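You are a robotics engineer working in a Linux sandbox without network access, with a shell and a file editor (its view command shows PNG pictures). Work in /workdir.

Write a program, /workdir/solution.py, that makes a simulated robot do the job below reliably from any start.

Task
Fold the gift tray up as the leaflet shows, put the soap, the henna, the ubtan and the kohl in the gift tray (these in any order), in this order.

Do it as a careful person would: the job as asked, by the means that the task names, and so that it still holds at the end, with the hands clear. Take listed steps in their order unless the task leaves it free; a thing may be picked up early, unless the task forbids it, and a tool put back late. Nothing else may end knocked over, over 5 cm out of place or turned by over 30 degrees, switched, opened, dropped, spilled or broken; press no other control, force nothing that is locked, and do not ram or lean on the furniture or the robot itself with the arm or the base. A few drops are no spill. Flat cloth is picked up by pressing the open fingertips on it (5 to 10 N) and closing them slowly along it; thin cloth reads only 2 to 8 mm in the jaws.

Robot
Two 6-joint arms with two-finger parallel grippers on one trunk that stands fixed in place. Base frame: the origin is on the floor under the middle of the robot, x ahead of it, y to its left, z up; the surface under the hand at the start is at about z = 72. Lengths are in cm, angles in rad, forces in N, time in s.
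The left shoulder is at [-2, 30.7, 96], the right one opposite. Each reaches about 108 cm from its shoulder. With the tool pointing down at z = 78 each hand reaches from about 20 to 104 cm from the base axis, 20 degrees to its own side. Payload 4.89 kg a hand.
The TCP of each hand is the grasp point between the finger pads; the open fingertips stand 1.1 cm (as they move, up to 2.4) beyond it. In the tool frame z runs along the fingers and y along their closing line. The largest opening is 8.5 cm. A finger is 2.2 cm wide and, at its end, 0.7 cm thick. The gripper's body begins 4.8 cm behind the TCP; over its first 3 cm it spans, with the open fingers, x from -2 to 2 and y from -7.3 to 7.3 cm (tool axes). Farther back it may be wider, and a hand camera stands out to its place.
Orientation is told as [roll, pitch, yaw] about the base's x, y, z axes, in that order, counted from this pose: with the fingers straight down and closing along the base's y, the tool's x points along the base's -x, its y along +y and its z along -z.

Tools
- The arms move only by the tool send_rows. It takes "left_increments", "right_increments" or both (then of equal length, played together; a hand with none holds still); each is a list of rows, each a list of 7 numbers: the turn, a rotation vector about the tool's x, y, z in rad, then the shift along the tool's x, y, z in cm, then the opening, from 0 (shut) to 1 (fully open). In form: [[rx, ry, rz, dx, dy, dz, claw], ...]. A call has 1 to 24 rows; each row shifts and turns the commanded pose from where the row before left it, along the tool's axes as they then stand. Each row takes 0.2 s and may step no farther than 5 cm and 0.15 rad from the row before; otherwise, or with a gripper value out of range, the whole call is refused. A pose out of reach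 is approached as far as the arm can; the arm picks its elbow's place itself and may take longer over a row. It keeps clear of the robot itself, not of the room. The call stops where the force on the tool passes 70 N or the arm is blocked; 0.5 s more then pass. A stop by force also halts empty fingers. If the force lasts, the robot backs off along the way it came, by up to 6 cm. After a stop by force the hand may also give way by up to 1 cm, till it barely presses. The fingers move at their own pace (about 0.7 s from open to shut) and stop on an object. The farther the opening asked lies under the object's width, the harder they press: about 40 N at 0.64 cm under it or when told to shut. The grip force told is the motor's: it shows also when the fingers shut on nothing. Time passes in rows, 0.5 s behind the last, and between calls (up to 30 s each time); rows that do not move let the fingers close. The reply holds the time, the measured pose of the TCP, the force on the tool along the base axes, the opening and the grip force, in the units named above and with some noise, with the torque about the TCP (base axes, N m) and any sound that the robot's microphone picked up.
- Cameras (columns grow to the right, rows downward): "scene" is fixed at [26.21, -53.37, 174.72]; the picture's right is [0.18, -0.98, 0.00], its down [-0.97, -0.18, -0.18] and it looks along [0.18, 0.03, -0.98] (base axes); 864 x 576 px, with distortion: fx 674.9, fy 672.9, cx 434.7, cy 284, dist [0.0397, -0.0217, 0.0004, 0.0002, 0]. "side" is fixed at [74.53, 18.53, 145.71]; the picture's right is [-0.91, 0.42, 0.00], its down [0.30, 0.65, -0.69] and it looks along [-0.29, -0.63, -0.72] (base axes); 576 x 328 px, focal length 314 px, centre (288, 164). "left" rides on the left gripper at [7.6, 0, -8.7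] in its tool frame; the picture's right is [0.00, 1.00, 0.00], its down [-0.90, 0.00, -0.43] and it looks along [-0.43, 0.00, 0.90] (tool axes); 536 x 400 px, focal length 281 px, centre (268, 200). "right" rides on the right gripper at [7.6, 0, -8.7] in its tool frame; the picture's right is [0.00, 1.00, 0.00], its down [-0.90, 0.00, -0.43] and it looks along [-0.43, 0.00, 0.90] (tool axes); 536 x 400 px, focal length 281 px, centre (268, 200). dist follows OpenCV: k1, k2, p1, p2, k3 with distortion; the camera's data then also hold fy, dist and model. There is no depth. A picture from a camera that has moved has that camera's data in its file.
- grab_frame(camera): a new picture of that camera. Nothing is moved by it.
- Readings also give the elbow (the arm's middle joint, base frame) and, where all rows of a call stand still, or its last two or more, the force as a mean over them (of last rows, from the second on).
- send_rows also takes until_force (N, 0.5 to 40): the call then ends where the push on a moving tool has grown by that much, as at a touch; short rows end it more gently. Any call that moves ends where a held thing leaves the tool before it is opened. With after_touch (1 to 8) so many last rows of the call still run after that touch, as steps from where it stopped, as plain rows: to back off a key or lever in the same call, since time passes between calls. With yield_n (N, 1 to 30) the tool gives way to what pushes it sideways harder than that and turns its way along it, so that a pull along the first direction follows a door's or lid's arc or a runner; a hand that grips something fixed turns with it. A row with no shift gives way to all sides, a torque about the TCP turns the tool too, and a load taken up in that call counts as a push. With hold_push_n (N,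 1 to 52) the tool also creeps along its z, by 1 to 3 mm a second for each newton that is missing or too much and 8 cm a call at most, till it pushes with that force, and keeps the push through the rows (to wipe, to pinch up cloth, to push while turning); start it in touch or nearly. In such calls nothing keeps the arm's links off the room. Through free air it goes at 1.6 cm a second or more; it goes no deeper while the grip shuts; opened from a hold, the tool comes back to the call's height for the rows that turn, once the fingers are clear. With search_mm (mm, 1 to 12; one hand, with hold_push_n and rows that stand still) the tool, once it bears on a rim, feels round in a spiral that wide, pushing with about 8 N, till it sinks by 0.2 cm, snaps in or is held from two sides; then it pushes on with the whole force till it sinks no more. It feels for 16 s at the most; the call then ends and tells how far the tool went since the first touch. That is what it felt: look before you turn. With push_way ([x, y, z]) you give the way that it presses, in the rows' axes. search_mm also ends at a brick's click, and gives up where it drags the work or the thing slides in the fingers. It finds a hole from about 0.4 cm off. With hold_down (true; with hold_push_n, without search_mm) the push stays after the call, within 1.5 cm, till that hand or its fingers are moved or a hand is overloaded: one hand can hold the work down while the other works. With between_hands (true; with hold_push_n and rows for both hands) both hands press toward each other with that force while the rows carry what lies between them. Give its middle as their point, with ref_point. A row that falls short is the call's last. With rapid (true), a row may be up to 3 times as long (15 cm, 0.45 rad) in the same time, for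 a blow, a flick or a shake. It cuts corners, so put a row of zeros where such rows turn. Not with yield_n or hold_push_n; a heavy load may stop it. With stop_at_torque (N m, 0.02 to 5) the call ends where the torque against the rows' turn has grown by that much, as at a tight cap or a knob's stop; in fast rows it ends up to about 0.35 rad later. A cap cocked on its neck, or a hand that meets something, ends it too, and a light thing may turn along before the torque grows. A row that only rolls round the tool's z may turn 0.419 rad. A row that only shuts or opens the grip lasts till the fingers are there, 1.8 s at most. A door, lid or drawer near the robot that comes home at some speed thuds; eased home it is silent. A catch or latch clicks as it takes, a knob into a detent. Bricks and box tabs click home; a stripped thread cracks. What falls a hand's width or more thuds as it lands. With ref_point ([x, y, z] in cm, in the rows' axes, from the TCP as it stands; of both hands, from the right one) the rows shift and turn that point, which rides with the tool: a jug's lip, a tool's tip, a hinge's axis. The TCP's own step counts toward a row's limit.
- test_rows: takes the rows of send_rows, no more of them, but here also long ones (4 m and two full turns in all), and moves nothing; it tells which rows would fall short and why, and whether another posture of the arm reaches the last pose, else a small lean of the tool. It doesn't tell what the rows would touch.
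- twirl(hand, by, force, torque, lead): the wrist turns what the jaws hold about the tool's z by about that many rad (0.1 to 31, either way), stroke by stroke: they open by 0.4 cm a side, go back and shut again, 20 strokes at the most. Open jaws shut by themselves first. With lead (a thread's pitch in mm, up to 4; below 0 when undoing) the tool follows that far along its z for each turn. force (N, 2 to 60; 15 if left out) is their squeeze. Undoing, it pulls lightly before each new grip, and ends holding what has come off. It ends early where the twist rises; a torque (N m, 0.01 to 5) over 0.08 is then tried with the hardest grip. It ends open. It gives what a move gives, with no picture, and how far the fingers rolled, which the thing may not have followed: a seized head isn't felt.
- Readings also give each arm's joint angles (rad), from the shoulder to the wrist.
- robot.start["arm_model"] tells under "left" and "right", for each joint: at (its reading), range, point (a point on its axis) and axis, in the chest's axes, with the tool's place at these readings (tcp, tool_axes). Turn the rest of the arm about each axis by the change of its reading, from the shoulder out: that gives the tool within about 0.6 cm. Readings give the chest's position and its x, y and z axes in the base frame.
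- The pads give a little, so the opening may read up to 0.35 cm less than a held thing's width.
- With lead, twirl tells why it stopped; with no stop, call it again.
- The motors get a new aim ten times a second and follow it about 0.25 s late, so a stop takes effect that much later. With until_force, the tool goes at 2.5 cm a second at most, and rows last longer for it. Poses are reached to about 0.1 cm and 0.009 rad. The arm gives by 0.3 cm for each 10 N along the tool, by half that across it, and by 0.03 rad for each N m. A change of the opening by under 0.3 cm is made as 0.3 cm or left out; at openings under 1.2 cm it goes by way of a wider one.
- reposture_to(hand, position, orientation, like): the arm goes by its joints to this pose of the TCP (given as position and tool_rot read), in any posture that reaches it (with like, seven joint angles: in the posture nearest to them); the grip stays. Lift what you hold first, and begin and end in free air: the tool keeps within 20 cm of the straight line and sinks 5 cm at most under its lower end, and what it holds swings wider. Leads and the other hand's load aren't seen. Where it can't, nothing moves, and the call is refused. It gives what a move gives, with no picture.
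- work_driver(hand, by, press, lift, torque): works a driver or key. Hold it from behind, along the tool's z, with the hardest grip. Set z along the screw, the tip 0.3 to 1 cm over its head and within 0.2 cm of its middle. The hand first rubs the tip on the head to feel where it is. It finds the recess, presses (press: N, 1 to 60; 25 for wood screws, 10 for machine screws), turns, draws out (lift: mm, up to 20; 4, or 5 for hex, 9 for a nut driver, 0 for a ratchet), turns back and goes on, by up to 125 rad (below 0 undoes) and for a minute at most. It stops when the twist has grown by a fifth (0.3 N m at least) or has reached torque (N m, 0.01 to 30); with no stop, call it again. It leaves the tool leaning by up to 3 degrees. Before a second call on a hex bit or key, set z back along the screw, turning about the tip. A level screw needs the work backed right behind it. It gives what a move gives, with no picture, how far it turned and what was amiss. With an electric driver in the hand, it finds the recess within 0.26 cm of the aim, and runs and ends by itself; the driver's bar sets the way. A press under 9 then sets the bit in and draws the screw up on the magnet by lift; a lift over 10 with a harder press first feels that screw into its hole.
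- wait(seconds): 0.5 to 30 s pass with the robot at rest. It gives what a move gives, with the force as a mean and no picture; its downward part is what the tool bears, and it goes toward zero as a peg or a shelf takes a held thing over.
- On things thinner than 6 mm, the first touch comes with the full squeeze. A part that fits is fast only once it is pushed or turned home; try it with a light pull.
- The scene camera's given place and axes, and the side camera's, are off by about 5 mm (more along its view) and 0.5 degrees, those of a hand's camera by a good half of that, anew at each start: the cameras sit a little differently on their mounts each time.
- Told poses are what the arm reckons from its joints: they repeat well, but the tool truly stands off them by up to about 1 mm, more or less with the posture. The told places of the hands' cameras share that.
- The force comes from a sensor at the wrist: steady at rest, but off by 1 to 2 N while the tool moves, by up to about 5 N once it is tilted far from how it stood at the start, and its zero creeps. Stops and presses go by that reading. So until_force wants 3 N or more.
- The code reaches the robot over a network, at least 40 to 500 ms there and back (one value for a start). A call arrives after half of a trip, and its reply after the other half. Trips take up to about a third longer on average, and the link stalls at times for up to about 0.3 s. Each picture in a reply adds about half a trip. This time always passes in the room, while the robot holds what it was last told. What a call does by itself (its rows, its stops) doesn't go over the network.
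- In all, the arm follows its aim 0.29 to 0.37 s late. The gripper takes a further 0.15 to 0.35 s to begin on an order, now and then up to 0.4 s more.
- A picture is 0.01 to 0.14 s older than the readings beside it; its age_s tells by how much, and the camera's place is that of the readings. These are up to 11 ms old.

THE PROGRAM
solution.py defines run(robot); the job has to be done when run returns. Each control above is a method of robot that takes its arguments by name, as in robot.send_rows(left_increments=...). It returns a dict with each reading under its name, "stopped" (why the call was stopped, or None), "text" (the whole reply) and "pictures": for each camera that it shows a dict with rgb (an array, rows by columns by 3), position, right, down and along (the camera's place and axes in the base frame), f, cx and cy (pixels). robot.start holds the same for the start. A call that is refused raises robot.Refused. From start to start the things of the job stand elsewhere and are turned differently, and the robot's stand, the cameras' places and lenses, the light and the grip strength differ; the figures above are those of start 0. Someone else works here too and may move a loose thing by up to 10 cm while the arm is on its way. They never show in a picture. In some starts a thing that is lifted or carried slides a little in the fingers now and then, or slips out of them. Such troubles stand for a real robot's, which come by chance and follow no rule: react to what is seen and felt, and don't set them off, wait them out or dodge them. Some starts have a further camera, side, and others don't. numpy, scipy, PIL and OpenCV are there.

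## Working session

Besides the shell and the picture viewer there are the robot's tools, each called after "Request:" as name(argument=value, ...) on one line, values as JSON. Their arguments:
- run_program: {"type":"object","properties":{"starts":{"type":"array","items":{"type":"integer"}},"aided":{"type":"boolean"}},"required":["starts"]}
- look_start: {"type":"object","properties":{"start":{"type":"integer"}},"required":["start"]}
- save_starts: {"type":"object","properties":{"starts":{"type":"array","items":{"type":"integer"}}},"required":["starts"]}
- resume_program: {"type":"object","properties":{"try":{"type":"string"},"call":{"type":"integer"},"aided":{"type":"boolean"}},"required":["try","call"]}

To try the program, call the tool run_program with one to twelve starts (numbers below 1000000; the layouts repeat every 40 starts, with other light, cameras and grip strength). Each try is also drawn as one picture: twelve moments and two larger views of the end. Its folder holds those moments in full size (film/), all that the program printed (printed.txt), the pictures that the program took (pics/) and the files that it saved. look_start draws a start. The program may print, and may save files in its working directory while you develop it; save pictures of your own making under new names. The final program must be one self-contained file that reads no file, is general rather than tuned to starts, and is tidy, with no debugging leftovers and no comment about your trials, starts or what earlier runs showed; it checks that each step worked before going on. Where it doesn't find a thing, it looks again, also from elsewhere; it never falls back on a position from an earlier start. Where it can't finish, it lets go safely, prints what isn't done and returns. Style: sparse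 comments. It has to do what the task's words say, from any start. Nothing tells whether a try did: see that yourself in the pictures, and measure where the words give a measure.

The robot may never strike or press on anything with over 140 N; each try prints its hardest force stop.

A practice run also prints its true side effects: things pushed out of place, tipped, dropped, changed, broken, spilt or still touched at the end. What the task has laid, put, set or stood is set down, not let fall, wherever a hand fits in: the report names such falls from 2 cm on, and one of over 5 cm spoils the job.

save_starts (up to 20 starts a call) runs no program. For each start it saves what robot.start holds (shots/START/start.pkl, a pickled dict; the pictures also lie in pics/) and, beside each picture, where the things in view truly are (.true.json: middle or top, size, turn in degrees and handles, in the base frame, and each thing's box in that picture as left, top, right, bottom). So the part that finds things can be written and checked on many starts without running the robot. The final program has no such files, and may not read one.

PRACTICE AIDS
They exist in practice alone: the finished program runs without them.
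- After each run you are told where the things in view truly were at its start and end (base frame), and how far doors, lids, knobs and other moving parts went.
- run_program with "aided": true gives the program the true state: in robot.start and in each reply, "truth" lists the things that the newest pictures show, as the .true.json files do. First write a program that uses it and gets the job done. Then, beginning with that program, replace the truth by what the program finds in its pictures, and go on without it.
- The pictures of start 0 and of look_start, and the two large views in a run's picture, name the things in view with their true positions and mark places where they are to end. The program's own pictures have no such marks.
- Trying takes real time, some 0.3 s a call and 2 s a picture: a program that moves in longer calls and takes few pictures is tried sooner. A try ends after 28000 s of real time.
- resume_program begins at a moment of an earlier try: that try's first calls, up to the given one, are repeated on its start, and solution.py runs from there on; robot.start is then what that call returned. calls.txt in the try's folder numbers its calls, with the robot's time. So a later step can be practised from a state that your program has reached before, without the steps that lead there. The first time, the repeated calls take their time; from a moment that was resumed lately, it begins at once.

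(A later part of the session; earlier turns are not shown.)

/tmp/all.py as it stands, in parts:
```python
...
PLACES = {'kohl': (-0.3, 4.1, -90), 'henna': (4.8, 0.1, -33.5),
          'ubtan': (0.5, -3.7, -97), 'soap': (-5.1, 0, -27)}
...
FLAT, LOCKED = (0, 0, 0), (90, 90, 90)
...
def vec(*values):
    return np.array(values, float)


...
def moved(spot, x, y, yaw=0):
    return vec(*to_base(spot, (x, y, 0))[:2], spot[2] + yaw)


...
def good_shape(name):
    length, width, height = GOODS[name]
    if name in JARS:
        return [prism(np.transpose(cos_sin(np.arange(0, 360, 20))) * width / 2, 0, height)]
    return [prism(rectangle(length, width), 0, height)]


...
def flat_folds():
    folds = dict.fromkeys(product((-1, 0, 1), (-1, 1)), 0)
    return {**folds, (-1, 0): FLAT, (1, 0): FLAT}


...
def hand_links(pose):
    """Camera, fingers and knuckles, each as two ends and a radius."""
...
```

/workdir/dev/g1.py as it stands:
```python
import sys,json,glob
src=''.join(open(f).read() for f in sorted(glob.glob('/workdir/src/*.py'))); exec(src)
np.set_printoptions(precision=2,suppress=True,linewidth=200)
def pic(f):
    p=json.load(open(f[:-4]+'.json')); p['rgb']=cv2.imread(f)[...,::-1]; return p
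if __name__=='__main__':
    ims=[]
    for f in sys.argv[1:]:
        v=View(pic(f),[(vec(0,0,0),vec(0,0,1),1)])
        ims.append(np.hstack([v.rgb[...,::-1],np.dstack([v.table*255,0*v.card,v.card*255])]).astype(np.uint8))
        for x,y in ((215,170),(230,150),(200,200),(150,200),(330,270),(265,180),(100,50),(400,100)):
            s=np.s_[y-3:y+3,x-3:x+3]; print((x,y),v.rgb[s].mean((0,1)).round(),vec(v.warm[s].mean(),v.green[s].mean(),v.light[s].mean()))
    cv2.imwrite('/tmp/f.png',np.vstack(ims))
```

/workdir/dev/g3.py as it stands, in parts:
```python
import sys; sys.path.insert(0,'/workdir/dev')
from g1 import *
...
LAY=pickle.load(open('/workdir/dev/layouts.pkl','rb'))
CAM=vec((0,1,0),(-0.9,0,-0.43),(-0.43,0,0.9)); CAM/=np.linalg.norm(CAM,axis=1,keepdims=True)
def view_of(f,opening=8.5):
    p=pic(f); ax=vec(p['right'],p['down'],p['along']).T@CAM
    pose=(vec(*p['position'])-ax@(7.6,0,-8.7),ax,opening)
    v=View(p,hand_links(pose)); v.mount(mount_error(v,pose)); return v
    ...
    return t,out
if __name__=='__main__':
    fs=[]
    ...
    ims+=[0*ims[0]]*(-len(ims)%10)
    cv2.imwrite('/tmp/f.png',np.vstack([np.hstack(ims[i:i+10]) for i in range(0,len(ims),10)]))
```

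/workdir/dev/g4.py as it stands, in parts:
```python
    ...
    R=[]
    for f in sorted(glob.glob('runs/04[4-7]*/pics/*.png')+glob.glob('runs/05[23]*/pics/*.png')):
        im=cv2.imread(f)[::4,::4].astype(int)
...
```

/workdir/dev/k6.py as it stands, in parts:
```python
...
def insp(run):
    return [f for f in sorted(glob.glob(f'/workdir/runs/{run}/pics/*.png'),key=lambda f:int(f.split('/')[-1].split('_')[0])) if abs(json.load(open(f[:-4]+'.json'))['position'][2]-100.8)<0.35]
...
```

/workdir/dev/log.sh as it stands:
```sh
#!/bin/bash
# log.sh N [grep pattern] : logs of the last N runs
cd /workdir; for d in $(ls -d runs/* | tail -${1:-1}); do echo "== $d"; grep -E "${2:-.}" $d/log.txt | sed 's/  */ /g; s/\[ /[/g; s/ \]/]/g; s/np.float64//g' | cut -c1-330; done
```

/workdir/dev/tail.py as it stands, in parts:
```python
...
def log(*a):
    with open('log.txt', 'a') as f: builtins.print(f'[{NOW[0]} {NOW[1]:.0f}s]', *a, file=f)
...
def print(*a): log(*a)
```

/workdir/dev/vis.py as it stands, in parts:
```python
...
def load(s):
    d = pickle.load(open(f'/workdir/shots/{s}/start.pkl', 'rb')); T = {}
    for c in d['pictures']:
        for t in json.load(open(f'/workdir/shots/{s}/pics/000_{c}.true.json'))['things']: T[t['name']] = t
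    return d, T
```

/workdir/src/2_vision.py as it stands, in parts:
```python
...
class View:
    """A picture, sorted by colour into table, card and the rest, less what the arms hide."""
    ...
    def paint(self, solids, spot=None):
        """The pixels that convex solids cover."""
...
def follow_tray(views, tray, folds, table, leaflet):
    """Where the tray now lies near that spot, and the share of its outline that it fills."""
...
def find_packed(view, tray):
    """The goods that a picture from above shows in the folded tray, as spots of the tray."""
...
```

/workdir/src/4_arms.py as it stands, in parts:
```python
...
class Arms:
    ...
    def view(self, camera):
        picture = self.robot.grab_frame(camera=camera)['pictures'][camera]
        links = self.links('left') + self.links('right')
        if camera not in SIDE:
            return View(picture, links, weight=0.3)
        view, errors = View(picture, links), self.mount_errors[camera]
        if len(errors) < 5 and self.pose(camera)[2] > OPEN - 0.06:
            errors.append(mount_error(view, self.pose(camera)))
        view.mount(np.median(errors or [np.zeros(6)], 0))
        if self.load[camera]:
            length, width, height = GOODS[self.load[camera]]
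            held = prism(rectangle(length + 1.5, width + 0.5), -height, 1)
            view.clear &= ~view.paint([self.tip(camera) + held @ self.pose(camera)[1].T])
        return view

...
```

Request:
run_program(starts=[132,125,122,145,166,171,178,187], aided=true)

```text
start 132: the program ran to its end; ended at 1054 s after 413 calls; force stops 0; side effects: none; picture: runs/054_start132/film.png
truly, at the start (base frame, cm): gift tray middle [39.2, -50.2, 72.1], turned 65.0 degrees; soap middle [45.5, -12.7, 73.3], turned -60.0 degrees; gift tray inside top [38.8, -50.1, 72.3], turned 65.0 degrees; henna middle [49.7, -77.1, 73.1], turned 42.0 degrees; ubtan middle [58.0, -26.3, 73.5], turned -154.0 degrees; kohl middle [28.1, -79.4, 73.1], turned -81.0 degrees; gift tray left inner wall middle [30.4, -69.2, 72.1], turned to 0.0 degrees (shut 90.0, open 0.0); gift tray left wall top middle [31.9, -66.1, 72.1], turned to 0.0 degrees (shut 90.0, open 0.0); gift tray left back ear middle [24.8, -58.4, 72.1], turned to 0.0 degrees (shut 90.0, open 0.0); gift tray left outer wall middle [33.3, -62.9, 72.1], turned to 0.0 degrees (shut 90.0, open 0.0); gift tray right inner wall middle [48.0, -31.3, 72.1], turned to 0.0 degrees (shut 90.0, open 0.0)
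truly, at the end (base frame, cm): gift tray middle [53.5, -16.8, 72.1], turned 68.0 degrees; soap middle [55.5, -12.1, 73.6], turned 40.0 degrees; gift tray inside top [53.1, -16.6, 72.3], turned 68.0 degrees; henna middle [51.8, -21.4, 73.4], turned -146.0 degrees; ubtan middle [49.9, -15.8, 73.8], turned 109.0 degrees; kohl middle [57.3, -18.0, 73.4], turned -33.0 degrees; gift tray front wall middle [59.7, -19.3, 75.3], turned to 89.3 degrees (shut 90.0, open 0.0); gift tray left wall top middle [49.5, -26.5, 78.4], turned to 92.9 degrees (shut 90.0, open 0.0); gift tray right wall top middle [57.4, -7.0, 78.4], turned to 93.7 degrees (shut 90.0, open 0.0); gift tray back wall middle [47.3, -14.3, 75.3], turned to 89.4 degrees (shut 90.0, open 0.0); gift tray left inner wall middle [49.7, -26.2, 75.3], turned to 86.4 degrees (shut 90.0, open 0.0); gift tray right inner wall middle [57.3, -7.4, 75.3], turned to 85.7 degrees (shut 90.0, open 0.0); gift tray left outer wall middle [49.4, -26.8, 75.3], turned to 89.6 degrees (shut 90.0, open 0.0); gift tray right outer wall middle [57.6, -6.7, 75.3], turned to 89.6 degrees (shut 90.0, open 0.0); gift tray left back ear middle [46.1, -25.1, 75.2], turned to 89.6 degrees (shut 90.0, open 0.0); gift tray right back ear middle [54.0, -5.7, 75.2], turned to 89.6 degrees (shut 90.0, open 0.0)
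truly, parts that move: gift tray left inner wall turns from 90 (shut) to 0 (open) degrees: 0 at the start, 0 to 112.8 on the way, 86.4 at the end; gift tray left wall top turns from 90 (shut) to 0 (open) degrees: 0 at the start, 0 to 94.2 on the way, 92.9 at the end; gift tray left back ear turns from 90 (shut) to 0 (open) degrees: 0 at the start, -19.7 to 143.7 on the way, 89.6 at the end; gift tray left outer wall turns from 90 (shut) to 0 (open) degrees: 0 at the start, 0 to 90.4 on the way, 89.6 at the end; gift tray right inner wall turns from 90 (shut) to 0 (open) degrees: 0 at the start, 0 to 110.5 on the way, 85.7 at the end; gift tray front wall turns from 90 (shut) to 0 (open) degrees: 0 at the start, 0 to 140.8 on the way, 89.3 at the end; gift tray back wall turns from 90 (shut) to 0 (open) degrees: 0 at the start, 0 to 143.5 on the way, 89.4 at the end; gift tray right outer wall turns from 90 (shut) to 0 (open) degrees: 0 at the start, 0 to 90.3 on the way, 89.6 at the end

start 125: the program ran to its end; ended at 1448 s after 735 calls; force stops 0; side effects: none; picture: runs/054_start125/film.png
truly, at the start (base frame, cm): gift tray middle [53.2, -48.0, 72.1], turned -65.0 degrees; soap middle [55.6, -18.6, 73.3], turned 147.0 degrees; gift tray inside top [53.5, -47.9, 72.3], turned -65.0 degrees; henna middle [60.5, -84.2, 73.1], turned 126.0 degrees; ubtan middle [51.0, -3.5, 73.5], turned -175.0 degrees; kohl middle [52.1, -90.8, 73.1], turned -64.0 degrees; gift tray left inner wall middle [44.3, -29.1, 72.1], turned to 0.0 degrees (shut 90.0, open 0.0); gift tray left back ear middle [56.2, -31.7, 72.1], turned to 0.0 degrees (shut 90.0, open 0.0); gift tray right front ear middle [50.1, -64.3, 72.1], turned to 0.0 degrees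 (shut 90.0, open 0.0); gift tray left wall top middle [45.8, -32.2, 72.1], turned to 0.0 degrees (shut 90.0, open 0.0); gift tray left outer wall middle [47.3, -35.3, 72.1], turned to 0.0 degrees (shut 90.0, open 0.0)
truly, at the end (base frame, cm): gift tray middle [51.4, -24.5, 72.1], turned -65.0 degrees; soap middle [49.4, -19.9, 73.6], turned -92.0 degrees; gift tray inside top [51.8, -24.3, 72.3], turned -65.0 degrees; henna middle [53.7, -28.8, 73.4], turned -98.0 degrees; ubtan middle [48.2, -26.5, 73.8], turned -125.0 degrees; kohl middle [55.0, -22.4, 73.4], turned 16.0 degrees; gift tray back wall middle [57.5, -21.6, 75.3], turned to 89.3 degrees (shut 90.0, open 0.0); gift tray right wall top middle [55.8, -34.0, 78.4], turned to 93.7 degrees (shut 90.0, open 0.0); gift tray left wall top middle [47.0, -14.9, 78.4], turned to 92.8 degrees (shut 90.0, open 0.0); gift tray front wall middle [45.3, -27.3, 75.3], turned to 89.3 degrees (shut 90.0, open 0.0); gift tray right inner wall middle [55.7, -33.7, 75.3], turned to 85.7 degrees (shut 90.0, open 0.0); gift tray right back ear middle [59.2, -32.4, 75.2], turned to 89.6 degrees (shut 90.0, open 0.0); gift tray right outer wall middle [56.0, -34.3, 75.3], turned to 89.6 degrees (shut 90.0, open 0.0); gift tray left inner wall middle [47.1, -15.3, 75.3], turned to 86.5 degrees (shut 90.0, open 0.0); gift tray left outer wall middle [46.8, -14.6, 75.3], turned to 89.6 degrees (shut 90.0, open 0.0); gift tray right front ear middle [52.5, -35.6, 75.2], turned to 89.6 degrees (shut 90.0, open 0.0)
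truly, parts that move: gift tray left inner wall turns from 90 (shut) to 0 (open) degrees: 0 at the start, 0 to 110.8 on the way, 86.5 at the end; gift tray left back ear turns from 90 (shut) to 0 (open) degrees: 0 at the start, -14.2 to 140.5 on the way, 89.6 at the end; gift tray right front ear turns from 90 (shut) to 0 (open) degrees: 0 at the start, -18.1 to 145.6 on the way, 89.6 at the end; gift tray left wall top turns from 90 (shut) to 0 (open) degrees: 0 at the start, 0 to 94 on the way, 92.8 at the end; gift tray left outer wall turns from 90 (shut) to 0 (open) degrees: 0 at the start, 0 to 90.4 on the way, 89.6 at the end; gift tray back wall turns from 90 (shut) to 0 (open) degrees: 0 at the start, 0 to 141.7 on the way, 89.3 at the end; gift tray front wall turns from 90 (shut) to 0 (open) degrees: 0 at the start, 0 to 142.9 on the way, 89.3 at the end; gift tray right outer wall turns from 90 (shut) to 0 (open) degrees: 0 at the start, 0 to 90.4 on the way, 89.6 at the end

start 122: the program ran to its end; ended at 936 s after 357 calls; force stops 0; side effects: none; picture: runs/054_start122/film.png
truly, at the start (base frame, cm): gift tray middle [40.0, -43.5, 72.1], turned 86.0 degrees; soap middle [37.7, -10.1, 73.3], turned 8.0 degrees; gift tray inside top [39.6, -43.5, 72.3], turned 86.0 degrees; henna middle [59.3, -69.0, 73.1], turned -66.0 degrees; ubtan middle [47.2, -1.8, 73.5], turned 17.0 degrees; kohl middle [68.5, -79.8, 73.1], turned 134.0 degrees; gift tray left inner wall middle [38.6, -64.4, 72.1], turned to 0.0 degrees (shut 90.0, open 0.0); gift tray right inner wall middle [41.4, -22.6, 72.1], turned to 0.0 degrees (shut 90.0, open 0.0); gift tray left wall top middle [38.8, -61.0, 72.1], turned to 0.0 degrees (shut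 90.0, open 0.0); gift tray right wall top middle [41.2, -26.1, 72.1], turned to 0.0 degrees (shut 90.0, open 0.0); gift tray left back ear middle [29.4, -56.3, 72.1], turned to 0.0 degrees (shut 90.0, open 0.0); gift tray left outer wall middle [39.1, -57.5, 72.1], turned to 0.0 degrees (shut 90.0, open 0.0); gift tray right outer wall middle [40.9, -29.5, 72.1], turned to 0.0 degrees (shut 90.0, open 0.0); gift tray right front ear middle [50.6, -30.7, 72.1], turned to 0.0 degrees (shut 90.0, open 0.0); gift tray left front ear middle [48.7, -57.6, 72.1], turned to 0.0 degrees (shut 90.0, open 0.0); gift tray right back ear middle [31.3, -29.4, 72.1], turned to 0.0 degrees (shut 90.0, open 0.0)
truly, at the end (base frame, cm): gift tray middle [44.0, -5.4, 72.1], turned 79.0 degrees; soap middle [45.0, -0.4, 73.6], turned 52.0 degrees; gift tray inside top [43.6, -5.3, 72.3], turned 79.0 degrees; henna middle [43.2, -10.3, 73.4], turned 45.0 degrees; ubtan middle [40.4, -5.2, 73.8], turned 48.0 degrees; kohl middle [48.2, -6.0, 73.4], turned 178.0 degrees; gift tray front wall middle [50.6, -6.7, 75.3], turned to 89.3 degrees (shut 90.0, open 0.0); gift tray right wall top middle [46.1, 4.9, 78.4], turned to 93.1 degrees (shut 90.0, open 0.0); gift tray left wall top middle [42.0, -15.7, 78.4], turned to 93.3 degrees (shut 90.0, open 0.0); gift tray back wall middle [37.5, -4.1, 75.3], turned to 89.4 degrees (shut 90.0, open 0.0); gift tray right inner wall middle [46.0, 4.5, 75.3], turned to 86.3 degrees (shut 90.0, open 0.0); gift tray left inner wall middle [42.0, -15.3, 75.3], turned to 86.1 degrees (shut 90.0, open 0.0); gift tray right outer wall middle [46.1, 5.2, 75.3], turned to 89.6 degrees (shut 90.0, open 0.0); gift tray left outer wall middle [41.9, -16.0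, 75.3], turned to 89.6 degrees (shut 90.0, open 0.0); gift tray right back ear middle [42.5, 5.6, 75.2], turned to 89.6 degrees (shut 90.0, open 0.0); gift tray left back ear middle [38.4, -15.0, 75.2], turned to 89.6 degrees (shut 90.0, open 0.0)
truly, parts that move: gift tray left inner wall turns from 90 (shut) to 0 (open) degrees: 0 at the start, 0 to 111.3 on the way, 86.1 at the end; gift tray right inner wall turns from 90 (shut) to 0 (open) degrees: 0 at the start, 0 to 109.3 on the way, 86.3 at the end; gift tray left wall top turns from 90 (shut) to 0 (open) degrees: 0 at the start, 0 to 94.6 on the way, 93.3 at the end; gift tray right wall top turns from 90 (shut) to 0 (open) degrees: 0 at the start, 0 to 99.5 on the way, 93.1 at the end; gift tray left back ear turns from 90 (shut) to 0 (open) degrees: 0 at the start, -20 to 144.1 on the way, 89.6 at the end; gift tray left outer wall turns from 90 (shut) to 0 (open) degrees: 0 at the start, 0 to 90.9 on the way, 89.6 at the end; gift tray right outer wall turns from 90 (shut) to 0 (open) degrees: 0 at the start, 0 to 90.4 on the way, 89.6 at the end; gift tray right front ear turns from 90 (shut) to 0 (open) degrees: 0 at the start, -13.1 to 141.2 on the way, 89.6 at the end

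start 145: the program ran to its end; ended at 883 s after 349 calls; force stops 0; side effects: none; picture: runs/054_start145/film.png
truly, at the start (base frame, cm): gift tray middle [44.6, -49.5, 72.1], turned -94.0 degrees; soap middle [34.7, -24.4, 73.3], turned -178.0 degrees; gift tray inside top [45.0, -49.5, 72.3], turned -94.0 degrees; henna middle [31.5, -81.1, 73.1], turned 92.0 degrees; ubtan middle [45.5, -5.9, 73.5], turned -66.0 degrees; kohl middle [48.1, -79.3, 73.1], turned 3.0 degrees; gift tray front wall middle [34.8, -48.8, 72.1], turned to 0.0 degrees (shut 90.0, open 0.0); gift tray right front ear middle [34.0, -62.3, 72.1], turned to 0.0 degrees (shut 90.0, open 0.0); gift tray left front ear middle [36.0, -35.4, 72.1], turned to 0.0 degrees (shut 90.0, open 0.0); gift tray right outer wall middle [43.6, -63.5, 72.1], turned to 0.0 degrees (shut 90.0, open 0.0); gift tray left outer wall middle [45.6, -35.5, 72.1], turned to 0.0 degrees (shut 90.0, open 0.0); gift tray back wall middle [54.4, -50.2, 72.1], turned to 0.0 degrees (shut 90.0, open 0.0); gift tray right wall top middle [43.4, -66.9, 72.1], turned to 0.0 degrees (shut 90.0, open 0.0); gift tray left wall top middle [45.9, -32.1, 72.1], turned to 0.0 degrees (shut 90.0, open 0.0); gift tray right inner wall middle [43.1, -70.4, 72.1], turned to 0.0 degrees (shut 90.0, open 0.0); gift tray right back ear middle [53.3, -63.6, 72.1], turned to 0.0 degrees (shut 90.0, open 0.0)
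truly, at the end (base frame, cm): gift tray middle [52.5, -20.0, 72.1], turned -95.0 degrees; soap middle [53.1, -14.8, 73.6], turned -122.0 degrees; gift tray inside top [52.9, -20.0, 72.3], turned -95.0 degrees; henna middle [52.3, -24.8, 73.4], turned -128.0 degrees; ubtan middle [48.7, -20.0, 73.8], turned -130.0 degrees; kohl middle [56.6, -20.0, 73.4], turned 48.0 degrees; gift tray back wall middle [59.2, -20.5, 75.3], turned to 89.4 degrees (shut 90.0, open 0.0); gift tray left wall top middle [53.4, -9.5, 78.4], turned to 94.5 degrees (shut 90.0, open 0.0); gift tray right wall top middle [51.6, -30.4, 78.4], turned to 93.6 degrees (shut 90.0, open 0.0); gift tray front wall middle [45.9, -19.4, 75.3], turned to 89.4 degrees (shut 90.0, open 0.0); gift tray left inner wall middle [53.4, -9.8, 75.3], turned to 84.8 degrees (shut 90.0, open 0.0); gift tray right inner wall middle [51.7, -30.1, 75.3], turned to 85.8 degrees (shut 90.0, open 0.0); gift tray left outer wall middle [53.4, -9.1, 75.3], turned to 89.6 degrees (shut 90.0, open 0.0); gift tray right outer wall middle [51.6, -30.8, 75.3], turned to 89.6 degrees (shut 90.0, open 0.0); gift tray left front ear middle [49.7, -9.2, 75.2], turned to 89.6 degrees (shut 90.0, open 0.0); gift tray right front ear middle [48.0, -30.1, 75.2], turned to 89.6 degrees (shut 90.0, open 0.0)
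truly, parts that move: gift tray front wall turns from 90 (shut) to 0 (open) degrees: 0 at the start, 0 to 143 on the way, 89.4 at the end; gift tray right front ear turns from 90 (shut) to 0 (open) degrees: 0 at the start, -18.4 to 145.4 on the way, 89.6 at the end; gift tray left front ear turns from 90 (shut) to 0 (open) degrees: 0 at the start, -18.4 to 143.7 on the way, 89.6 at the end; gift tray right outer wall turns from 90 (shut) to 0 (open) degrees: 0 at the start, 0 to 90 on the way, 89.6 at the end; gift tray left outer wall turns from 90 (shut) to 0 (open) degrees: 0 at the start, 0 to 90.3 on the way, 89.6 at the end; gift tray back wall turns from 90 (shut) to 0 (open) degrees: 0 at the start, 0 to 140.9 on the way, 89.4 at the end; gift tray right wall top turns from 90 (shut) to 0 (open) degrees: 0 at the start, 0 to 94.9 on the way, 93.6 at the end; gift tray left wall top turns from 90 (shut) to 0 (open) degrees: 0 at the start, 0 to 99.4 on the way, 94.5 at the end

start 166: the program ran to its end; ended at 913 s after 350 calls; force stops 0; side effects: none; picture: runs/054_start166/film.png
truly, at the start (base frame, cm): gift tray middle [81.3, -29.3, 72.1], turned -45.0 degrees; soap middle [48.3, 8.2, 73.3], turned -157.0 degrees; gift tray inside top [81.6, -29.0, 72.3], turned -45.0 degrees; henna middle [103.9, -52.1, 73.1], turned 13.0 degrees; ubtan middle [58.1, -0.8, 73.5], turned -88.0 degrees; kohl middle [110.6, -33.6, 73.1], turned 8.0 degrees; gift tray front wall middle [74.3, -36.2, 72.1], turned to 0.0 degrees (shut 90.0, open 0.0); gift tray right front ear middle [84.0, -45.6, 72.1], turned to 0.0 degrees (shut 90.0, open 0.0); gift tray left front ear middle [64.9, -26.6, 72.1], turned to 0.0 degrees (shut 90.0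, open 0.0); gift tray left inner wall middle [66.4, -14.5, 72.1], turned to 0.0 degrees (shut 90.0, open 0.0); gift tray left wall top middle [68.9, -16.9, 72.1], turned to 0.0 degrees (shut 90.0, open 0.0); gift tray right outer wall middle [91.2, -39.1, 72.1], turned to 0.0 degrees (shut 90.0, open 0.0); gift tray left outer wall middle [71.3, -19.4, 72.1], turned to 0.0 degrees (shut 90.0, open 0.0); gift tray left back ear middle [78.5, -12.9, 72.1], turned to 0.0 degrees (shut 90.0, open 0.0); gift tray right wall top middle [93.7, -41.6, 72.1], turned to 0.0 degrees (shut 90.0, open 0.0); gift tray right inner wall middle [96.1, -44.0, 72.1], turned to 0.0 degrees (shut 90.0, open 0.0)
truly, at the end (base frame, cm): gift tray middle [56.5, -16.4, 72.1], turned -48.0 degrees; soap middle [53.1, -12.5, 73.6], turned -75.0 degrees; gift tray inside top [56.8, -16.1, 72.3], turned -48.0 degrees; henna middle [59.8, -19.8, 73.4], turned 98.0 degrees; ubtan middle [54.0, -19.2, 73.8], turned -102.0 degrees; kohl middle [59.3, -13.4, 73.4], turned 82.0 degrees; gift tray back wall middle [61.4, -11.9, 75.3], turned to 89.4 degrees (shut 90.0, open 0.0); gift tray right wall top middle [63.5, -24.2, 78.4], turned to 93.7 degrees (shut 90.0, open 0.0); gift tray left wall top middle [49.4, -8.5, 78.4], turned to 92.7 degrees (shut 90.0, open 0.0); gift tray front wall middle [51.5, -20.8, 75.3], turned to 89.4 degrees (shut 90.0, open 0.0); gift tray right inner wall middle [63.2, -23.9, 75.3], turned to 85.7 degrees (shut 90.0, open 0.0); gift tray left inner wall middle [49.7, -8.8, 75.3], turned to 86.6 degrees (shut 90.0, open 0.0); gift tray right outer wall middle [63.7, -24.4, 75.3], turned to 89.6 degrees (shut 90.0, open 0.0); gift tray left outer wall middle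 [49.2, -8.3, 75.3], turned to 89.6 degrees (shut 90.0, open 0.0); gift tray right front ear middle [60.7, -26.6, 75.2], turned to 89.6 degrees (shut 90.0, open 0.0); gift tray left front ear middle [46.7, -11.0, 75.2], turned to 89.6 degrees (shut 90.0, open 0.0)
truly, parts that move: gift tray front wall turns from 90 (shut) to 0 (open) degrees: 0 at the start, 0 to 143.2 on the way, 89.4 at the end; gift tray right front ear turns from 90 (shut) to 0 (open) degrees: 0 at the start, -19.1 to 144.6 on the way, 89.6 at the end; gift tray left front ear turns from 90 (shut) to 0 (open) degrees: 0 at the start, -19.1 to 143.9 on the way, 89.6 at the end; gift tray left inner wall turns from 90 (shut) to 0 (open) degrees: 0 at the start, 0 to 111 on the way, 86.6 at the end; gift tray left wall top turns from 90 (shut) to 0 (open) degrees: 0 at the start, 0 to 94 on the way, 92.7 at the end; gift tray right outer wall turns from 90 (shut) to 0 (open) degrees: 0 at the start, 0 to 90.3 on the way, 89.6 at the end; gift tray left outer wall turns from 90 (shut) to 0 (open) degrees: 0 at the start, 0 to 91 on the way, 89.6 at the end; gift tray left back ear turns from 90 (shut) to 0 (open) degrees: 0 at the start, -13.8 to 139.9 on the way, 89.6 at the end

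start 171: the program ran to its end; ended at 1163 s after 456 calls; force stops 0; side effects: none; picture: runs/054_start171/film.png
truly, at the start (base frame, cm): gift tray middle [41.1, -56.8, 72.1], turned -84.0 degrees; soap middle [42.7, -14.9, 73.3], turned 158.0 degrees; gift tray inside top [41.5, -56.8, 72.3], turned -84.0 degrees; henna middle [33.8, -86.4, 73.1], turned -158.0 degrees; ubtan middle [49.1, -23.9, 73.5], turned -48.0 degrees; kohl middle [65.2, -77.4, 73.1], turned -46.0 degrees; gift tray right front ear middle [32.9, -71.3, 72.1], turned to 0.0 degrees (shut 90.0, open 0.0); gift tray front wall middle [31.3, -57.9, 72.1], turned to 0.0 degrees (shut 90.0, open 0.0); gift tray right wall top middle [42.9, -74.2, 72.1], turned to 0.0 degrees (shut 90.0, open 0.0); gift tray right inner wall middle [43.3, -77.6, 72.1], turned to 0.0 degrees (shut 90.0, open 0.0); gift tray right outer wall middle [42.6, -70.7, 72.1], turned to 0.0 degrees (shut 90.0, open 0.0); gift tray left front ear middle [30.0, -44.5, 72.1], turned to 0.0 degrees (shut 90.0, open 0.0)
truly, at the end (base frame, cm): gift tray middle [47.0, -17.5, 72.1], turned -94.0 degrees; soap middle [47.5, -12.5, 73.6], turned -121.0 degrees; gift tray inside top [47.4, -17.6, 72.3], turned -94.0 degrees; henna middle [47.0, -22.5, 73.4], turned 53.0 degrees; ubtan middle [43.4, -18.0, 73.8], turned -56.0 degrees; kohl middle [51.1, -17.5, 73.4], turned -11.0 degrees; gift tray left wall top middle [47.7, -7.0, 78.4], turned to 92.9 degrees (shut 90.0, open 0.0); gift tray back wall middle [53.7, -18.0, 75.3], turned to 89.4 degrees (shut 90.0, open 0.0); gift tray right wall top middle [46.3, -28.0, 78.4], turned to 93.4 degrees (shut 90.0, open 0.0); gift tray front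 wall middle [40.3, -17.1, 75.3], turned to 89.4 degrees (shut 90.0, open 0.0); gift tray left inner wall middle [47.7, -7.4, 75.3], turned to 86.4 degrees (shut 90.0, open 0.0); gift tray right inner wall middle [46.3, -27.6, 75.3], turned to 86.0 degrees (shut 90.0, open 0.0); gift tray left outer wall middle [47.7, -6.7, 75.3], turned to 89.6 degrees (shut 90.0, open 0.0); gift tray right outer wall middle [46.3, -28.4, 75.3], turned to 89.6 degrees (shut 90.0, open 0.0); gift tray left front ear middle [44.0, -6.8, 75.2], turned to 89.6 degrees (shut 90.0, open 0.0); gift tray right front ear middle [42.6, -27.8, 75.2], turned to 89.6 degrees (shut 90.0, open 0.0)
truly, parts that move: gift tray right front ear turns from 90 (shut) to 0 (open) degrees: 0 at the start, -16.7 to 143 on the way, 89.6 at the end; gift tray front wall turns from 90 (shut) to 0 (open) degrees: 0 at the start, 0 to 142.4 on the way, 89.4 at the end; gift tray right wall top turns from 90 (shut) to 0 (open) degrees: 0 at the start, 0 to 94.6 on the way, 93.4 at the end; gift tray right inner wall turns from 90 (shut) to 0 (open) degrees: 0 at the start, 0 to 110.6 on the way, 86 at the end; gift tray right outer wall turns from 90 (shut) to 0 (open) degrees: 0 at the start, 0 to 90.9 on the way, 89.6 at the end; gift tray left front ear turns from 90 (shut) to 0 (open) degrees: 0 at the start, -16.7 to 142.6 on the way, 89.6 at the end; gift tray back wall turns from 90 (shut) to 0 (open) degrees: 0 at the start, 0 to 141.8 on the way, 89.4 at the end; gift tray left outer wall turns from 90 (shut) to 0 (open) degrees: 0 at the start, 0 to 90.4 on the way, 89.6 at the end

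start 178: the program ran to its end; ended at 1025 s after 409 calls; force stops 0; side effects: none; picture: runs/054_start178/film.png
truly, at the start (base frame, cm): gift tray middle [40.7, -40.4, 72.1], turned -118.0 degrees; soap middle [60.2, -8.8, 73.3], turned 54.0 degrees; gift tray inside top [41.0, -40.5, 72.3], turned -118.0 degrees; henna middle [36.4, -96.3, 73.1], turned 51.0 degrees; ubtan middle [58.7, -26.9, 73.5], turned 54.0 degrees; kohl middle [36.0, -80.7, 73.1], turned -25.0 degrees; gift tray right outer wall middle [34.1, -52.7, 72.1], turned to 0.0 degrees (shut 90.0, open 0.0); gift tray right wall top middle [32.4, -55.8, 72.1], turned to 0.0 degrees (shut 90.0, open 0.0); gift tray left inner wall middle [50.6, -21.9, 72.1], turned to 0.0 degrees (shut 90.0, open 0.0); gift tray right front ear middle [25.8, -47.7, 72.1], turned to 0.0 degrees (shut 90.0, open 0.0); gift tray right back ear middle [42.8, -56.8, 72.1], turned to 0.0 degrees (shut 90.0, open 0.0); gift tray right inner wall middle [30.8, -58.8, 72.1], turned to 0.0 degrees (shut 90.0, open 0.0); gift tray front wall middle [32.0, -35.7, 72.1], turned to 0.0 degrees (shut 90.0, open 0.0); gift tray left wall top middle [49.0, -25.0, 72.1], turned to 0.0 degrees (shut 90.0, open 0.0); gift tray back wall middle [49.3, -45.0, 72.1], turned to 0.0 degrees (shut 90.0, open 0.0); gift tray left front ear middle [38.5, -23.9, 72.1], turned to 0.0 degrees (shut 90.0, open 0.0)
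truly, at the end (base frame, cm): gift tray middle [55.8, -20.4, 72.1], turned -125.0 degrees; soap middle [58.7, -16.3, 73.6], turned 28.0 degrees; gift tray inside top [56.1, -20.6, 72.3], turned -125.0 degrees; henna middle [53.1, -24.4, 73.4], turned -159.0 degrees; ubtan middle [52.5, -18.7, 73.8], turned -6.0 degrees; kohl middle [59.4, -22.4, 73.4], turned -1.0 degrees; gift tray back wall middle [61.2, -24.2, 75.3], turned to 89.3 degrees (shut 90.0, open 0.0); gift tray right wall top middle [49.7, -29.0, 78.4], turned to 92.9 degrees (shut 90.0, open 0.0); gift tray left wall top middle [61.8, -11.8, 78.4], turned to 93.5 degrees (shut 90.0, open 0.0); gift tray front wall middle [50.3, -16.5, 75.3], turned to 89.3 degrees (shut 90.0, open 0.0); gift tray right inner wall middle [49.9, -28.6, 75.3], turned to 86.5 degrees (shut 90.0, open 0.0); gift tray left inner wall middle [61.6, -12.1, 75.3], turned to 85.8 degrees (shut 90.0, open 0.0); gift tray right outer wall middle [49.5, -29.2, 75.3], turned to 89.6 degrees (shut 90.0, open 0.0); gift tray left outer wall middle [62.0, -11.5, 75.3], turned to 89.6 degrees (shut 90.0, open 0.0); gift tray right front ear middle [46.7, -26.8, 75.2], turned to 89.6 degrees (shut 90.0, open 0.0); gift tray left front ear middle [58.8, -9.6, 75.2], turned to 89.6 degrees (shut 90.0, open 0.0)
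truly, parts that move: gift tray right outer wall turns from 90 (shut) to 0 (open) degrees: 0 at the start, 0 to 90.4 on the way, 89.6 at the end; gift tray right wall top turns from 90 (shut) to 0 (open) degrees: 0 at the start, 0 to 99.6 on the way, 92.9 at the end; gift tray left inner wall turns from 90 (shut) to 0 (open) degrees: 0 at the start, 0 to 110.9 on the way, 85.8 at the end; gift tray right front ear turns from 90 (shut) to 0 (open) degrees: 0 at the start, -17.7 to 140 on the way, 89.6 at the end; gift tray right back ear turns from 90 (shut) to 0 (open) degrees: 0 at the start, -14.9 to 142.5 on the way, 89.6 at the end; gift tray right inner wall turns from 90 (shut) to 0 (open) degrees: 0 at the start, 0 to 108.9 on the way, 86.5 at the end; gift tray front wall turns from 90 (shut) to 0 (open) degrees: 0 at the start, 0 to 142.7 on the way, 89.3 at the end; gift tray left wall top turns from 90 (shut) to 0 (open) degrees: 0 at the start, 0 to 94.9 on the way, 93.5 at the end

start 187: the program ran to its end; ended at 1414 s after 508 calls; force stops 0; side effects: none; picture: runs/054_start187/film.png
truly, at the start (base frame, cm): gift tray middle [41.6, -40.8, 72.1], turned 77.0 degrees; soap middle [41.6, -6.4, 73.3], turned -158.0 degrees; gift tray inside top [41.2, -40.7, 72.3], turned 77.0 degrees; henna middle [55.0, -84.2, 73.1], turned -168.0 degrees; ubtan middle [49.4, 5.3, 73.5], turned 109.0 degrees; kohl middle [57.8, -66.6, 73.1], turned -147.0 degrees; gift tray right inner wall middle [46.2, -20.4, 72.1], turned to 0.0 degrees (shut 90.0, open 0.0); gift tray right wall top middle [45.4, -23.8, 72.1], turned to 0.0 degrees (shut 90.0, open 0.0); leaflet middle [74.7, -28.6, 85.3], turned -80.0 degrees; gift tray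 right front ear middle [54.0, -29.8, 72.1], turned to 0.0 degrees (shut 90.0, open 0.0); gift tray right outer wall middle [44.6, -27.2, 72.1], turned to 0.0 degrees (shut 90.0, open 0.0); gift tray left inner wall middle [37.0, -61.2, 72.1], turned to 0.0 degrees (shut 90.0, open 0.0); gift tray left wall top middle [37.8, -57.9, 72.1], turned to 0.0 degrees (shut 90.0, open 0.0); gift tray right back ear middle [35.1, -25.6, 72.1], turned to 0.0 degrees (shut 90.0, open 0.0); gift tray left outer wall middle [38.5, -54.5, 72.1], turned to 0.0 degrees (shut 90.0, open 0.0); gift tray left back ear middle [29.2, -51.9, 72.1], turned to 0.0 degrees (shut 90.0, open 0.0)
truly, at the end (base frame, cm): gift tray middle [48.3, -26.7, 72.1], turned 88.0 degrees; soap middle [48.5, -21.5, 73.6], turned -118.0 degrees; gift tray inside top [47.9, -26.7, 72.3], turned 88.0 degrees; henna middle [48.4, -31.5, 73.4], turned -124.0 degrees; ubtan middle [44.5, -26.8, 73.8], turned 138.0 degrees; kohl middle [52.4, -26.3, 73.4], turned -111.0 degrees; gift tray right wall top middle [48.6, -16.2, 78.4], turned to 92.9 degrees (shut 90.0, open 0.0); gift tray front wall middle [55.0, -26.9, 75.3], turned to 89.4 degrees (shut 90.0, open 0.0); gift tray left wall top middle [48.0, -37.2, 78.4], turned to 93.6 degrees (shut 90.0, open 0.0); gift tray back wall middle [41.6, -26.5, 75.3], turned to 89.4 degrees (shut 90.0, open 0.0); gift tray right inner wall middle [48.6, -16.6, 75.3], turned to 86.5 degrees (shut 90.0, open 0.0); gift tray left inner wall middle [48.0, -36.8, 75.3], turned to 85.7 degrees (shut 90.0, open 0.0); gift tray right outer wall middle [48.6, -15.8, 75.3], turned to 89.6 degrees (shut 90.0, open 0.0); gift tray left outer wall middle [48.0, -37.5, 75.3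], turned to 89.6 degrees (shut 90.0, open 0.0); gift tray right back ear middle [44.9, -16.1, 75.2], turned to 89.6 degrees (shut 90.0, open 0.0); gift tray left back ear middle [44.3, -37.1, 75.2], turned to 89.6 degrees (shut 90.0, open 0.0)
truly, parts that move: gift tray right inner wall turns from 90 (shut) to 0 (open) degrees: 0 at the start, 0 to 109.8 on the way, 86.5 at the end; gift tray right wall top turns from 90 (shut) to 0 (open) degrees: 0 at the start, 0 to 98.2 on the way, 92.9 at the end; gift tray right front ear turns from 90 (shut) to 0 (open) degrees: 0 at the start, -11 to 140.2 on the way, 89.6 at the end; gift tray right outer wall turns from 90 (shut) to 0 (open) degrees: 0 at the start, 0 to 90.4 on the way, 89.6 at the end; gift tray left inner wall turns from 90 (shut) to 0 (open) degrees: 0 at the start, 0 to 110.9 on the way, 85.7 at the end; gift tray left wall top turns from 90 (shut) to 0 (open) degrees: 0 at the start, 0 to 94.9 on the way, 93.6 at the end; gift tray right back ear turns from 90 (shut) to 0 (open) degrees: 0 at the start, -19.5 to 143.8 on the way, 89.6 at the end; gift tray left outer wall turns from 90 (shut) to 0 (open) degrees: 0 at the start, 0 to 90 on the way, 89.6 at the end
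```

```bash
cd /workdir && dev/log.sh 8 "GAIN|STOPPED|Trouble|Not done|MOVED|GONE|Traceback|Error|set False|end .* False|drew" | cut -c1-170 | awk '/^==/{n=0} {n++; if(n<16) print}'; grep -E "packed|picked" runs/054_start125/log.txt | cut -c1-150 | tail -22; grep "measure" runs/054_start187/log.txt | cut -c1-150
```

```text
== runs/054_start122
[1 0s] GAIN [array([1.33, 1.28, 1.3]), array([0.61, 0.58, 0.59]), array([0.59, 0.59, 0.61])]
[327 876s] STOPPED in pick ['pick1271', 'move945'] stopped in row 5 (left hand): the held thing left the tool; the commanded pose is now the measured one
== runs/054_start125
[1 0s] GAIN [array([1.31, 1.32, 1.27]), array([0.58, 0.59, 0.58]), array([1.02, 1.03, 0.99])]
[286 712s] STOPPED in pick ['pick1245'] the kohl was not found
[365 854s] STOPPED in pick ['pick1245'] the ubtan was not found
[411 928s] STOPPED in pick ['pick1245'] the ubtan was not found
[457 1002s] STOPPED in pick ['pick1245'] the ubtan was not found
[503 1077s] STOPPED in pick ['pick1245'] the ubtan was not found
[549 1151s] STOPPED in pick ['pick1245'] the ubtan was not found
[551 1153s] Trouble: the ubtan did not go into the tray
[611 1256s] STOPPED in pick ['pick1245'] the ubtan was not found
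[657 1329s] STOPPED in pick ['pick1245'] the ubtan was not found
[663 1334s] GONE soap
[703 1402s] STOPPED in pick ['pick1245'] the ubtan was not found
== runs/054_start132
[1 0s] GAIN [array([0.57, 0.55, 0.53]), array([0.61, 0.61, 0.6]), array([1.01, 1.01, 1.03])]
[327 874s] STOPPED in pick ['pick1271', 'move945'] stopped in row 5 (right hand): the held thing left the tool; the commanded pose is now the measured one
[366 964s] STOPPED in put_in ['put_in1584', 'travel1009', 'move945'] stopped in row 7 (left hand): the held thing left the tool; the commanded pose is now the measured on
[383 994s] STOPPED in pick ['pick1271', 'move945'] stopped in row 5 (right hand): the held thing left the tool; the commanded pose is now the measured one
== runs/054_start145
[1 0s] GAIN [array([1.3 , 1.31, 1.33]), array([1.44, 1.43, 1.38]), array([1.42, 1.38, 1.4])]
[34 84s] MOVED soap [-1.9 8.1 1.9]
== runs/054_start166
[1 0s] GAIN [array([1.34, 1.31, 1.33]), array([1.03, 0.99, 0.98]), array([1.01, 1.03, 0.97])]
[253 710s] drew kohl [92.58 -33.55 40.74]
[261 728s] STOPPED in pick ['pick1271', 'move945'] stopped in row 5 (right hand): the held thing left the tool; the commanded pose is now the measured one
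[291 784s] drew henna [103.97 -52.08 13.21]
[298 801s] drew henna [90.5 -48.46 13.21]
== runs/054_start171
[1 0s] GAIN [array([0.56, 0.56, 0.56]), array([1.02, 1. , 1.03]), array([0.59, 0.58, 0.59])]
[345 947s] STOPPED in pick ['pick1245'] the ubtan was not found
[381 1017s] STOPPED in pick ['pick1271', 'move945'] stopped in row 5 (left hand): the held thing left the tool; the commanded pose is now the measured one
[425 1110s] STOPPED in pick ['pick1245'] the ubtan was not found
== runs/054_start178
[1 0s] GAIN [array([1.32, 1.34, 1.3]), array([0.58, 0.6 , 0.58]), array([1. , 1. , 1.02])]
[31 72s] STOPPED in pick ['pick1271', 'move945'] stopped in row 5 (right hand): the held thing left the tool; the commanded pose is now the measured one
[323 845s] STOPPED in pick ['pick1271', 'move945'] stopped in row 5 (right hand): the held thing left the tool; the commanded pose is now the measured one
[343 889s] STOPPED in put_in ['put_in1584', 'travel1009', 'move945'] stopped in row 11 (right hand): the held thing left the tool; the commanded pose is now the measured 
== runs/054_start187
[1 0s] GAIN [array([1.45, 1.47, 1.42]), array([1. , 1.03, 1.04]), array([0.61, 0.59, 0.62])]
[229 732s] end left False (90, 90, 90) bw=88 fw=88 lbe=90 liw=86 low=90 lwt=94 rbe=90 riw=101 row=89 rwt=72
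[355 1065s] STOPPED in pick ['pick1245'] the ubtan was not found
[403 1174s] STOPPED in pick ['pick1245'] the ubtan was not found
[437 1250s] MOVED soap [-3.8 -4.5 1.9]
[475 1344s] STOPPED in pick ['pick1245'] the kohl was not found
[110 280s] picked soap left 4.81 18.1
[251 644s] packed r {}
[259 659s] picked kohl right 3.92 17.7
[267 677s] packed r {}
[313 755s] packed r {'k': [-0.2, -0.1]}
[321 770s] picked henna right 5.0 18.3
[330 792s] packed r {'h': [0.1, 0.0], 'k': [0.1, -0.1]}
[339 810s] picked ubtan left 4.75 17.2
[347 826s] packed l {'h': [0.1, 0.1], 'k': [0.0, 0.2]}
[392 894s] packed r {'h': [-1.9, 1.4]}
[438 969s] packed r {'h': [-1.7, 1.2]}
[484 1043s] packed r {'h': [-2.0, 1.4]}
[530 1117s] packed r {'h': [-2.0, 1.6]}
[576 1192s] packed r {'h': [-1.7, 1.2]}
[584 1204s] picked soap right 4.81 18.2
[592 1222s] packed r {'s': [-0.1, -0.0], 'h': [0.1, 0.1], 'k': [0.2, -0.1]}
[638 1296s] packed r {'s': [0.1, -0.1], 'h': [-0.0, 1.3], 'k': [-0.2, 0.2]}
[684 1369s] packed r {'s': [-0.0, -0.1], 'h': [-1.7, 1.2]}
[731 1444s] packed r {'s': [-0.0, -0.1], 'h': [0.0, 0.1], 'u': [0.0, -0.2], 'k': [0.0, 0.2]}
[735 1448s] The tray is folded and packed.
[58 174s] measure (0, -1) over 146 86.0 wall 86.0 | bw=85 lbe=-8 rbe=-8
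[80 246s] measure (0, 1) over 155 81.0 wall 81.0 | bw=85 fw=83 lbe=-8 lfe=-1 rbe=-8 rfe=-1
[103 319s] measure (-1, -1) over 145 88.0 wall 85.0 | bw=81 fw=83 lbe=-8 lfe=-1 rbe=85 rfe=-1
[110 348s] measure (-1, 1) over 155 82.0 wall 75.0 | bw=81 fw=80 lbe=-8 lfe=-1 rbe=85 rfe=83
[141 449s] measure (1, -1) over 145 88.0 wall 85.0 | bw=81 fw=80 lbe=87 lfe=-1 rbe=85 rfe=83
[148 478s] measure (1, 1) over 153 83.0 wall 75.0 | bw=81 fw=80 lbe=87 lfe=83 rbe=85 rfe=83
```

```bash
cd /workdir && cat > dev/g5.py <<'EOF'
"""collect inspect pictures with the expected contents, from the logs"""
import sys; sys.path.insert(0,'/workdir/dev')
from g3 import *
import os
def collect():
    out=[]
    for d in sorted(glob.glob('runs/047*')+glob.glob('runs/05[2-4]*')):
        pics=sorted(glob.glob(d+'/pics/*.png'),key=lambda f:int(f.split('/')[-1].split('_')[0]))
        pics=[f for f in pics if not f.split('/')[-1].startswith('000')]
        calls=[int(l.split()[0].strip(':')) for l in open(d+'/calls.txt') if 'grab_frame' in l]
        if len(calls)!=len(pics): print('skip',d,len(calls),len(pics)); continue
        at=dict(zip(calls,pics)); have=set(); n=0
        for l in open(d+'/log.txt'):
            w=l.split()
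            if len(w)<4: continue
            if w[2]=='picked': held=w[3]
            if w[2]=='set' and w[3]=='True' and w[-1]=='0.3': have.add(held)
            if w[2]=='packed' and n<9: n+=1; out.append((at[int(w[0][1:])],sorted(have)))
    return out
def locate(a):
    f,have=a; v=view_of(f); L=LAY[int(f.split('start')[1].split('/')[0])%40]
    p=v.camera; ax=vec(p['right'],p['down'],p['along']).T@CAM; tcp=vec(*p['position'])-ax@(7.6,0,-8.7)
    yaw=np.degrees(np.arctan2(ax[1,0],ax[0,0]))+90; spot=moved(vec(*tcp[:2],yaw),0,-2.5)
    folds={**dict.fromkeys(flat_folds(),90),(-1,0):LOCKED,(1,0):LOCKED}
    return f,have,follow_tray([v],spot,folds,L[0],L[2])[0],v.eye,v.axes
def test(a):
    (f,have,tray,eye,axes),g=a; p=pic(f); p['rgb']=np.clip(p['rgb']*g,0,254)
    ax=vec(p['right'],p['down'],p['along']).T@CAM; v=View(p,hand_links((vec(*p['position'])-ax@(7.6,0,-8.7),ax,8.5))); v.eye,v.axes=eye,axes
    r=find_packed(v,tray); miss=[n for n in have if n not in r]; extra=[n for n in r if n not in have]; off=[n for n in r if np.hypot(*(r[n]-PLACES[n])[:2])>0.8]
    im=None
    if miss or extra or off:
        im=np.ascontiguousarray(p['rgb'][...,::-1]).astype(np.uint8)
        for n in r: cv2.drawContours(im,cv2.findContours(v.paint(good_shape(n),moved(tray,*r[n])).astype(np.uint8),cv2.RETR_LIST,1)[0],-1,(255,0,0),1)
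        im=im[10:210,108:428].copy(); cv2.putText(im,f"{f.split('/')[1][1:3]}.{f.split('start')[1].split('/')[0]} {f.split('/')[-1][:5]} g{g} -{[n[0] for n in miss]} +{[n[0] for n in extra]}",(2,12),0,0.45,(0,0,255))
    return g,len(miss),len(extra),len(off),im,f
if __name__=='__main__':
    with mp.Pool() as P:
        if not os.path.exists('/tmp/insp.pkl'): pickle.dump(P.map(locate,collect()),open('/tmp/insp.pkl','wb'))
        I=pickle.load(open('/tmp/insp.pkl','rb')); print(len(I))
        G=[float(x) for x in sys.argv[2:]]
        R=P.map(test,[(i,g) for g in G for i in I[::int(sys.argv[1])]])
    for g in G: print(g,'miss, extra, off',np.sum([r[1:4] for r in R if r[0]==g],0),'of',sum(r[0]==g for r in R))
    seen={}
    for r in sorted(R,key=lambda r:-r[2]):
        if r[4] is not None: seen.setdefault((r[0],r[5].split('/')[1]),r[4])
    ims=list(seen.values())[:20]
    if ims:
        ims+=[0*ims[0]]*(-len(ims)%5)
        cv2.imwrite('/tmp/f.png',np.vstack([np.hstack(ims[i:i+5]) for i in range(0,len(ims),5)]))
EOF
head -5 runs/054_start125/calls.txt; timeout 575 python dev/g5.py 2 1 0.55 1.4
```

```text
1 0.1 s grab_frame
2 0.2 s grab_frame
3 0.3 s grab_frame
4 0.7 s grab_frame
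5 5.4 s send_rows
221
1.0 miss, extra, off [0 0 1] of 111
0.55 miss, extra, off [7 1 9] of 111
1.4 miss, extra, off [11 10 18] of 111
```

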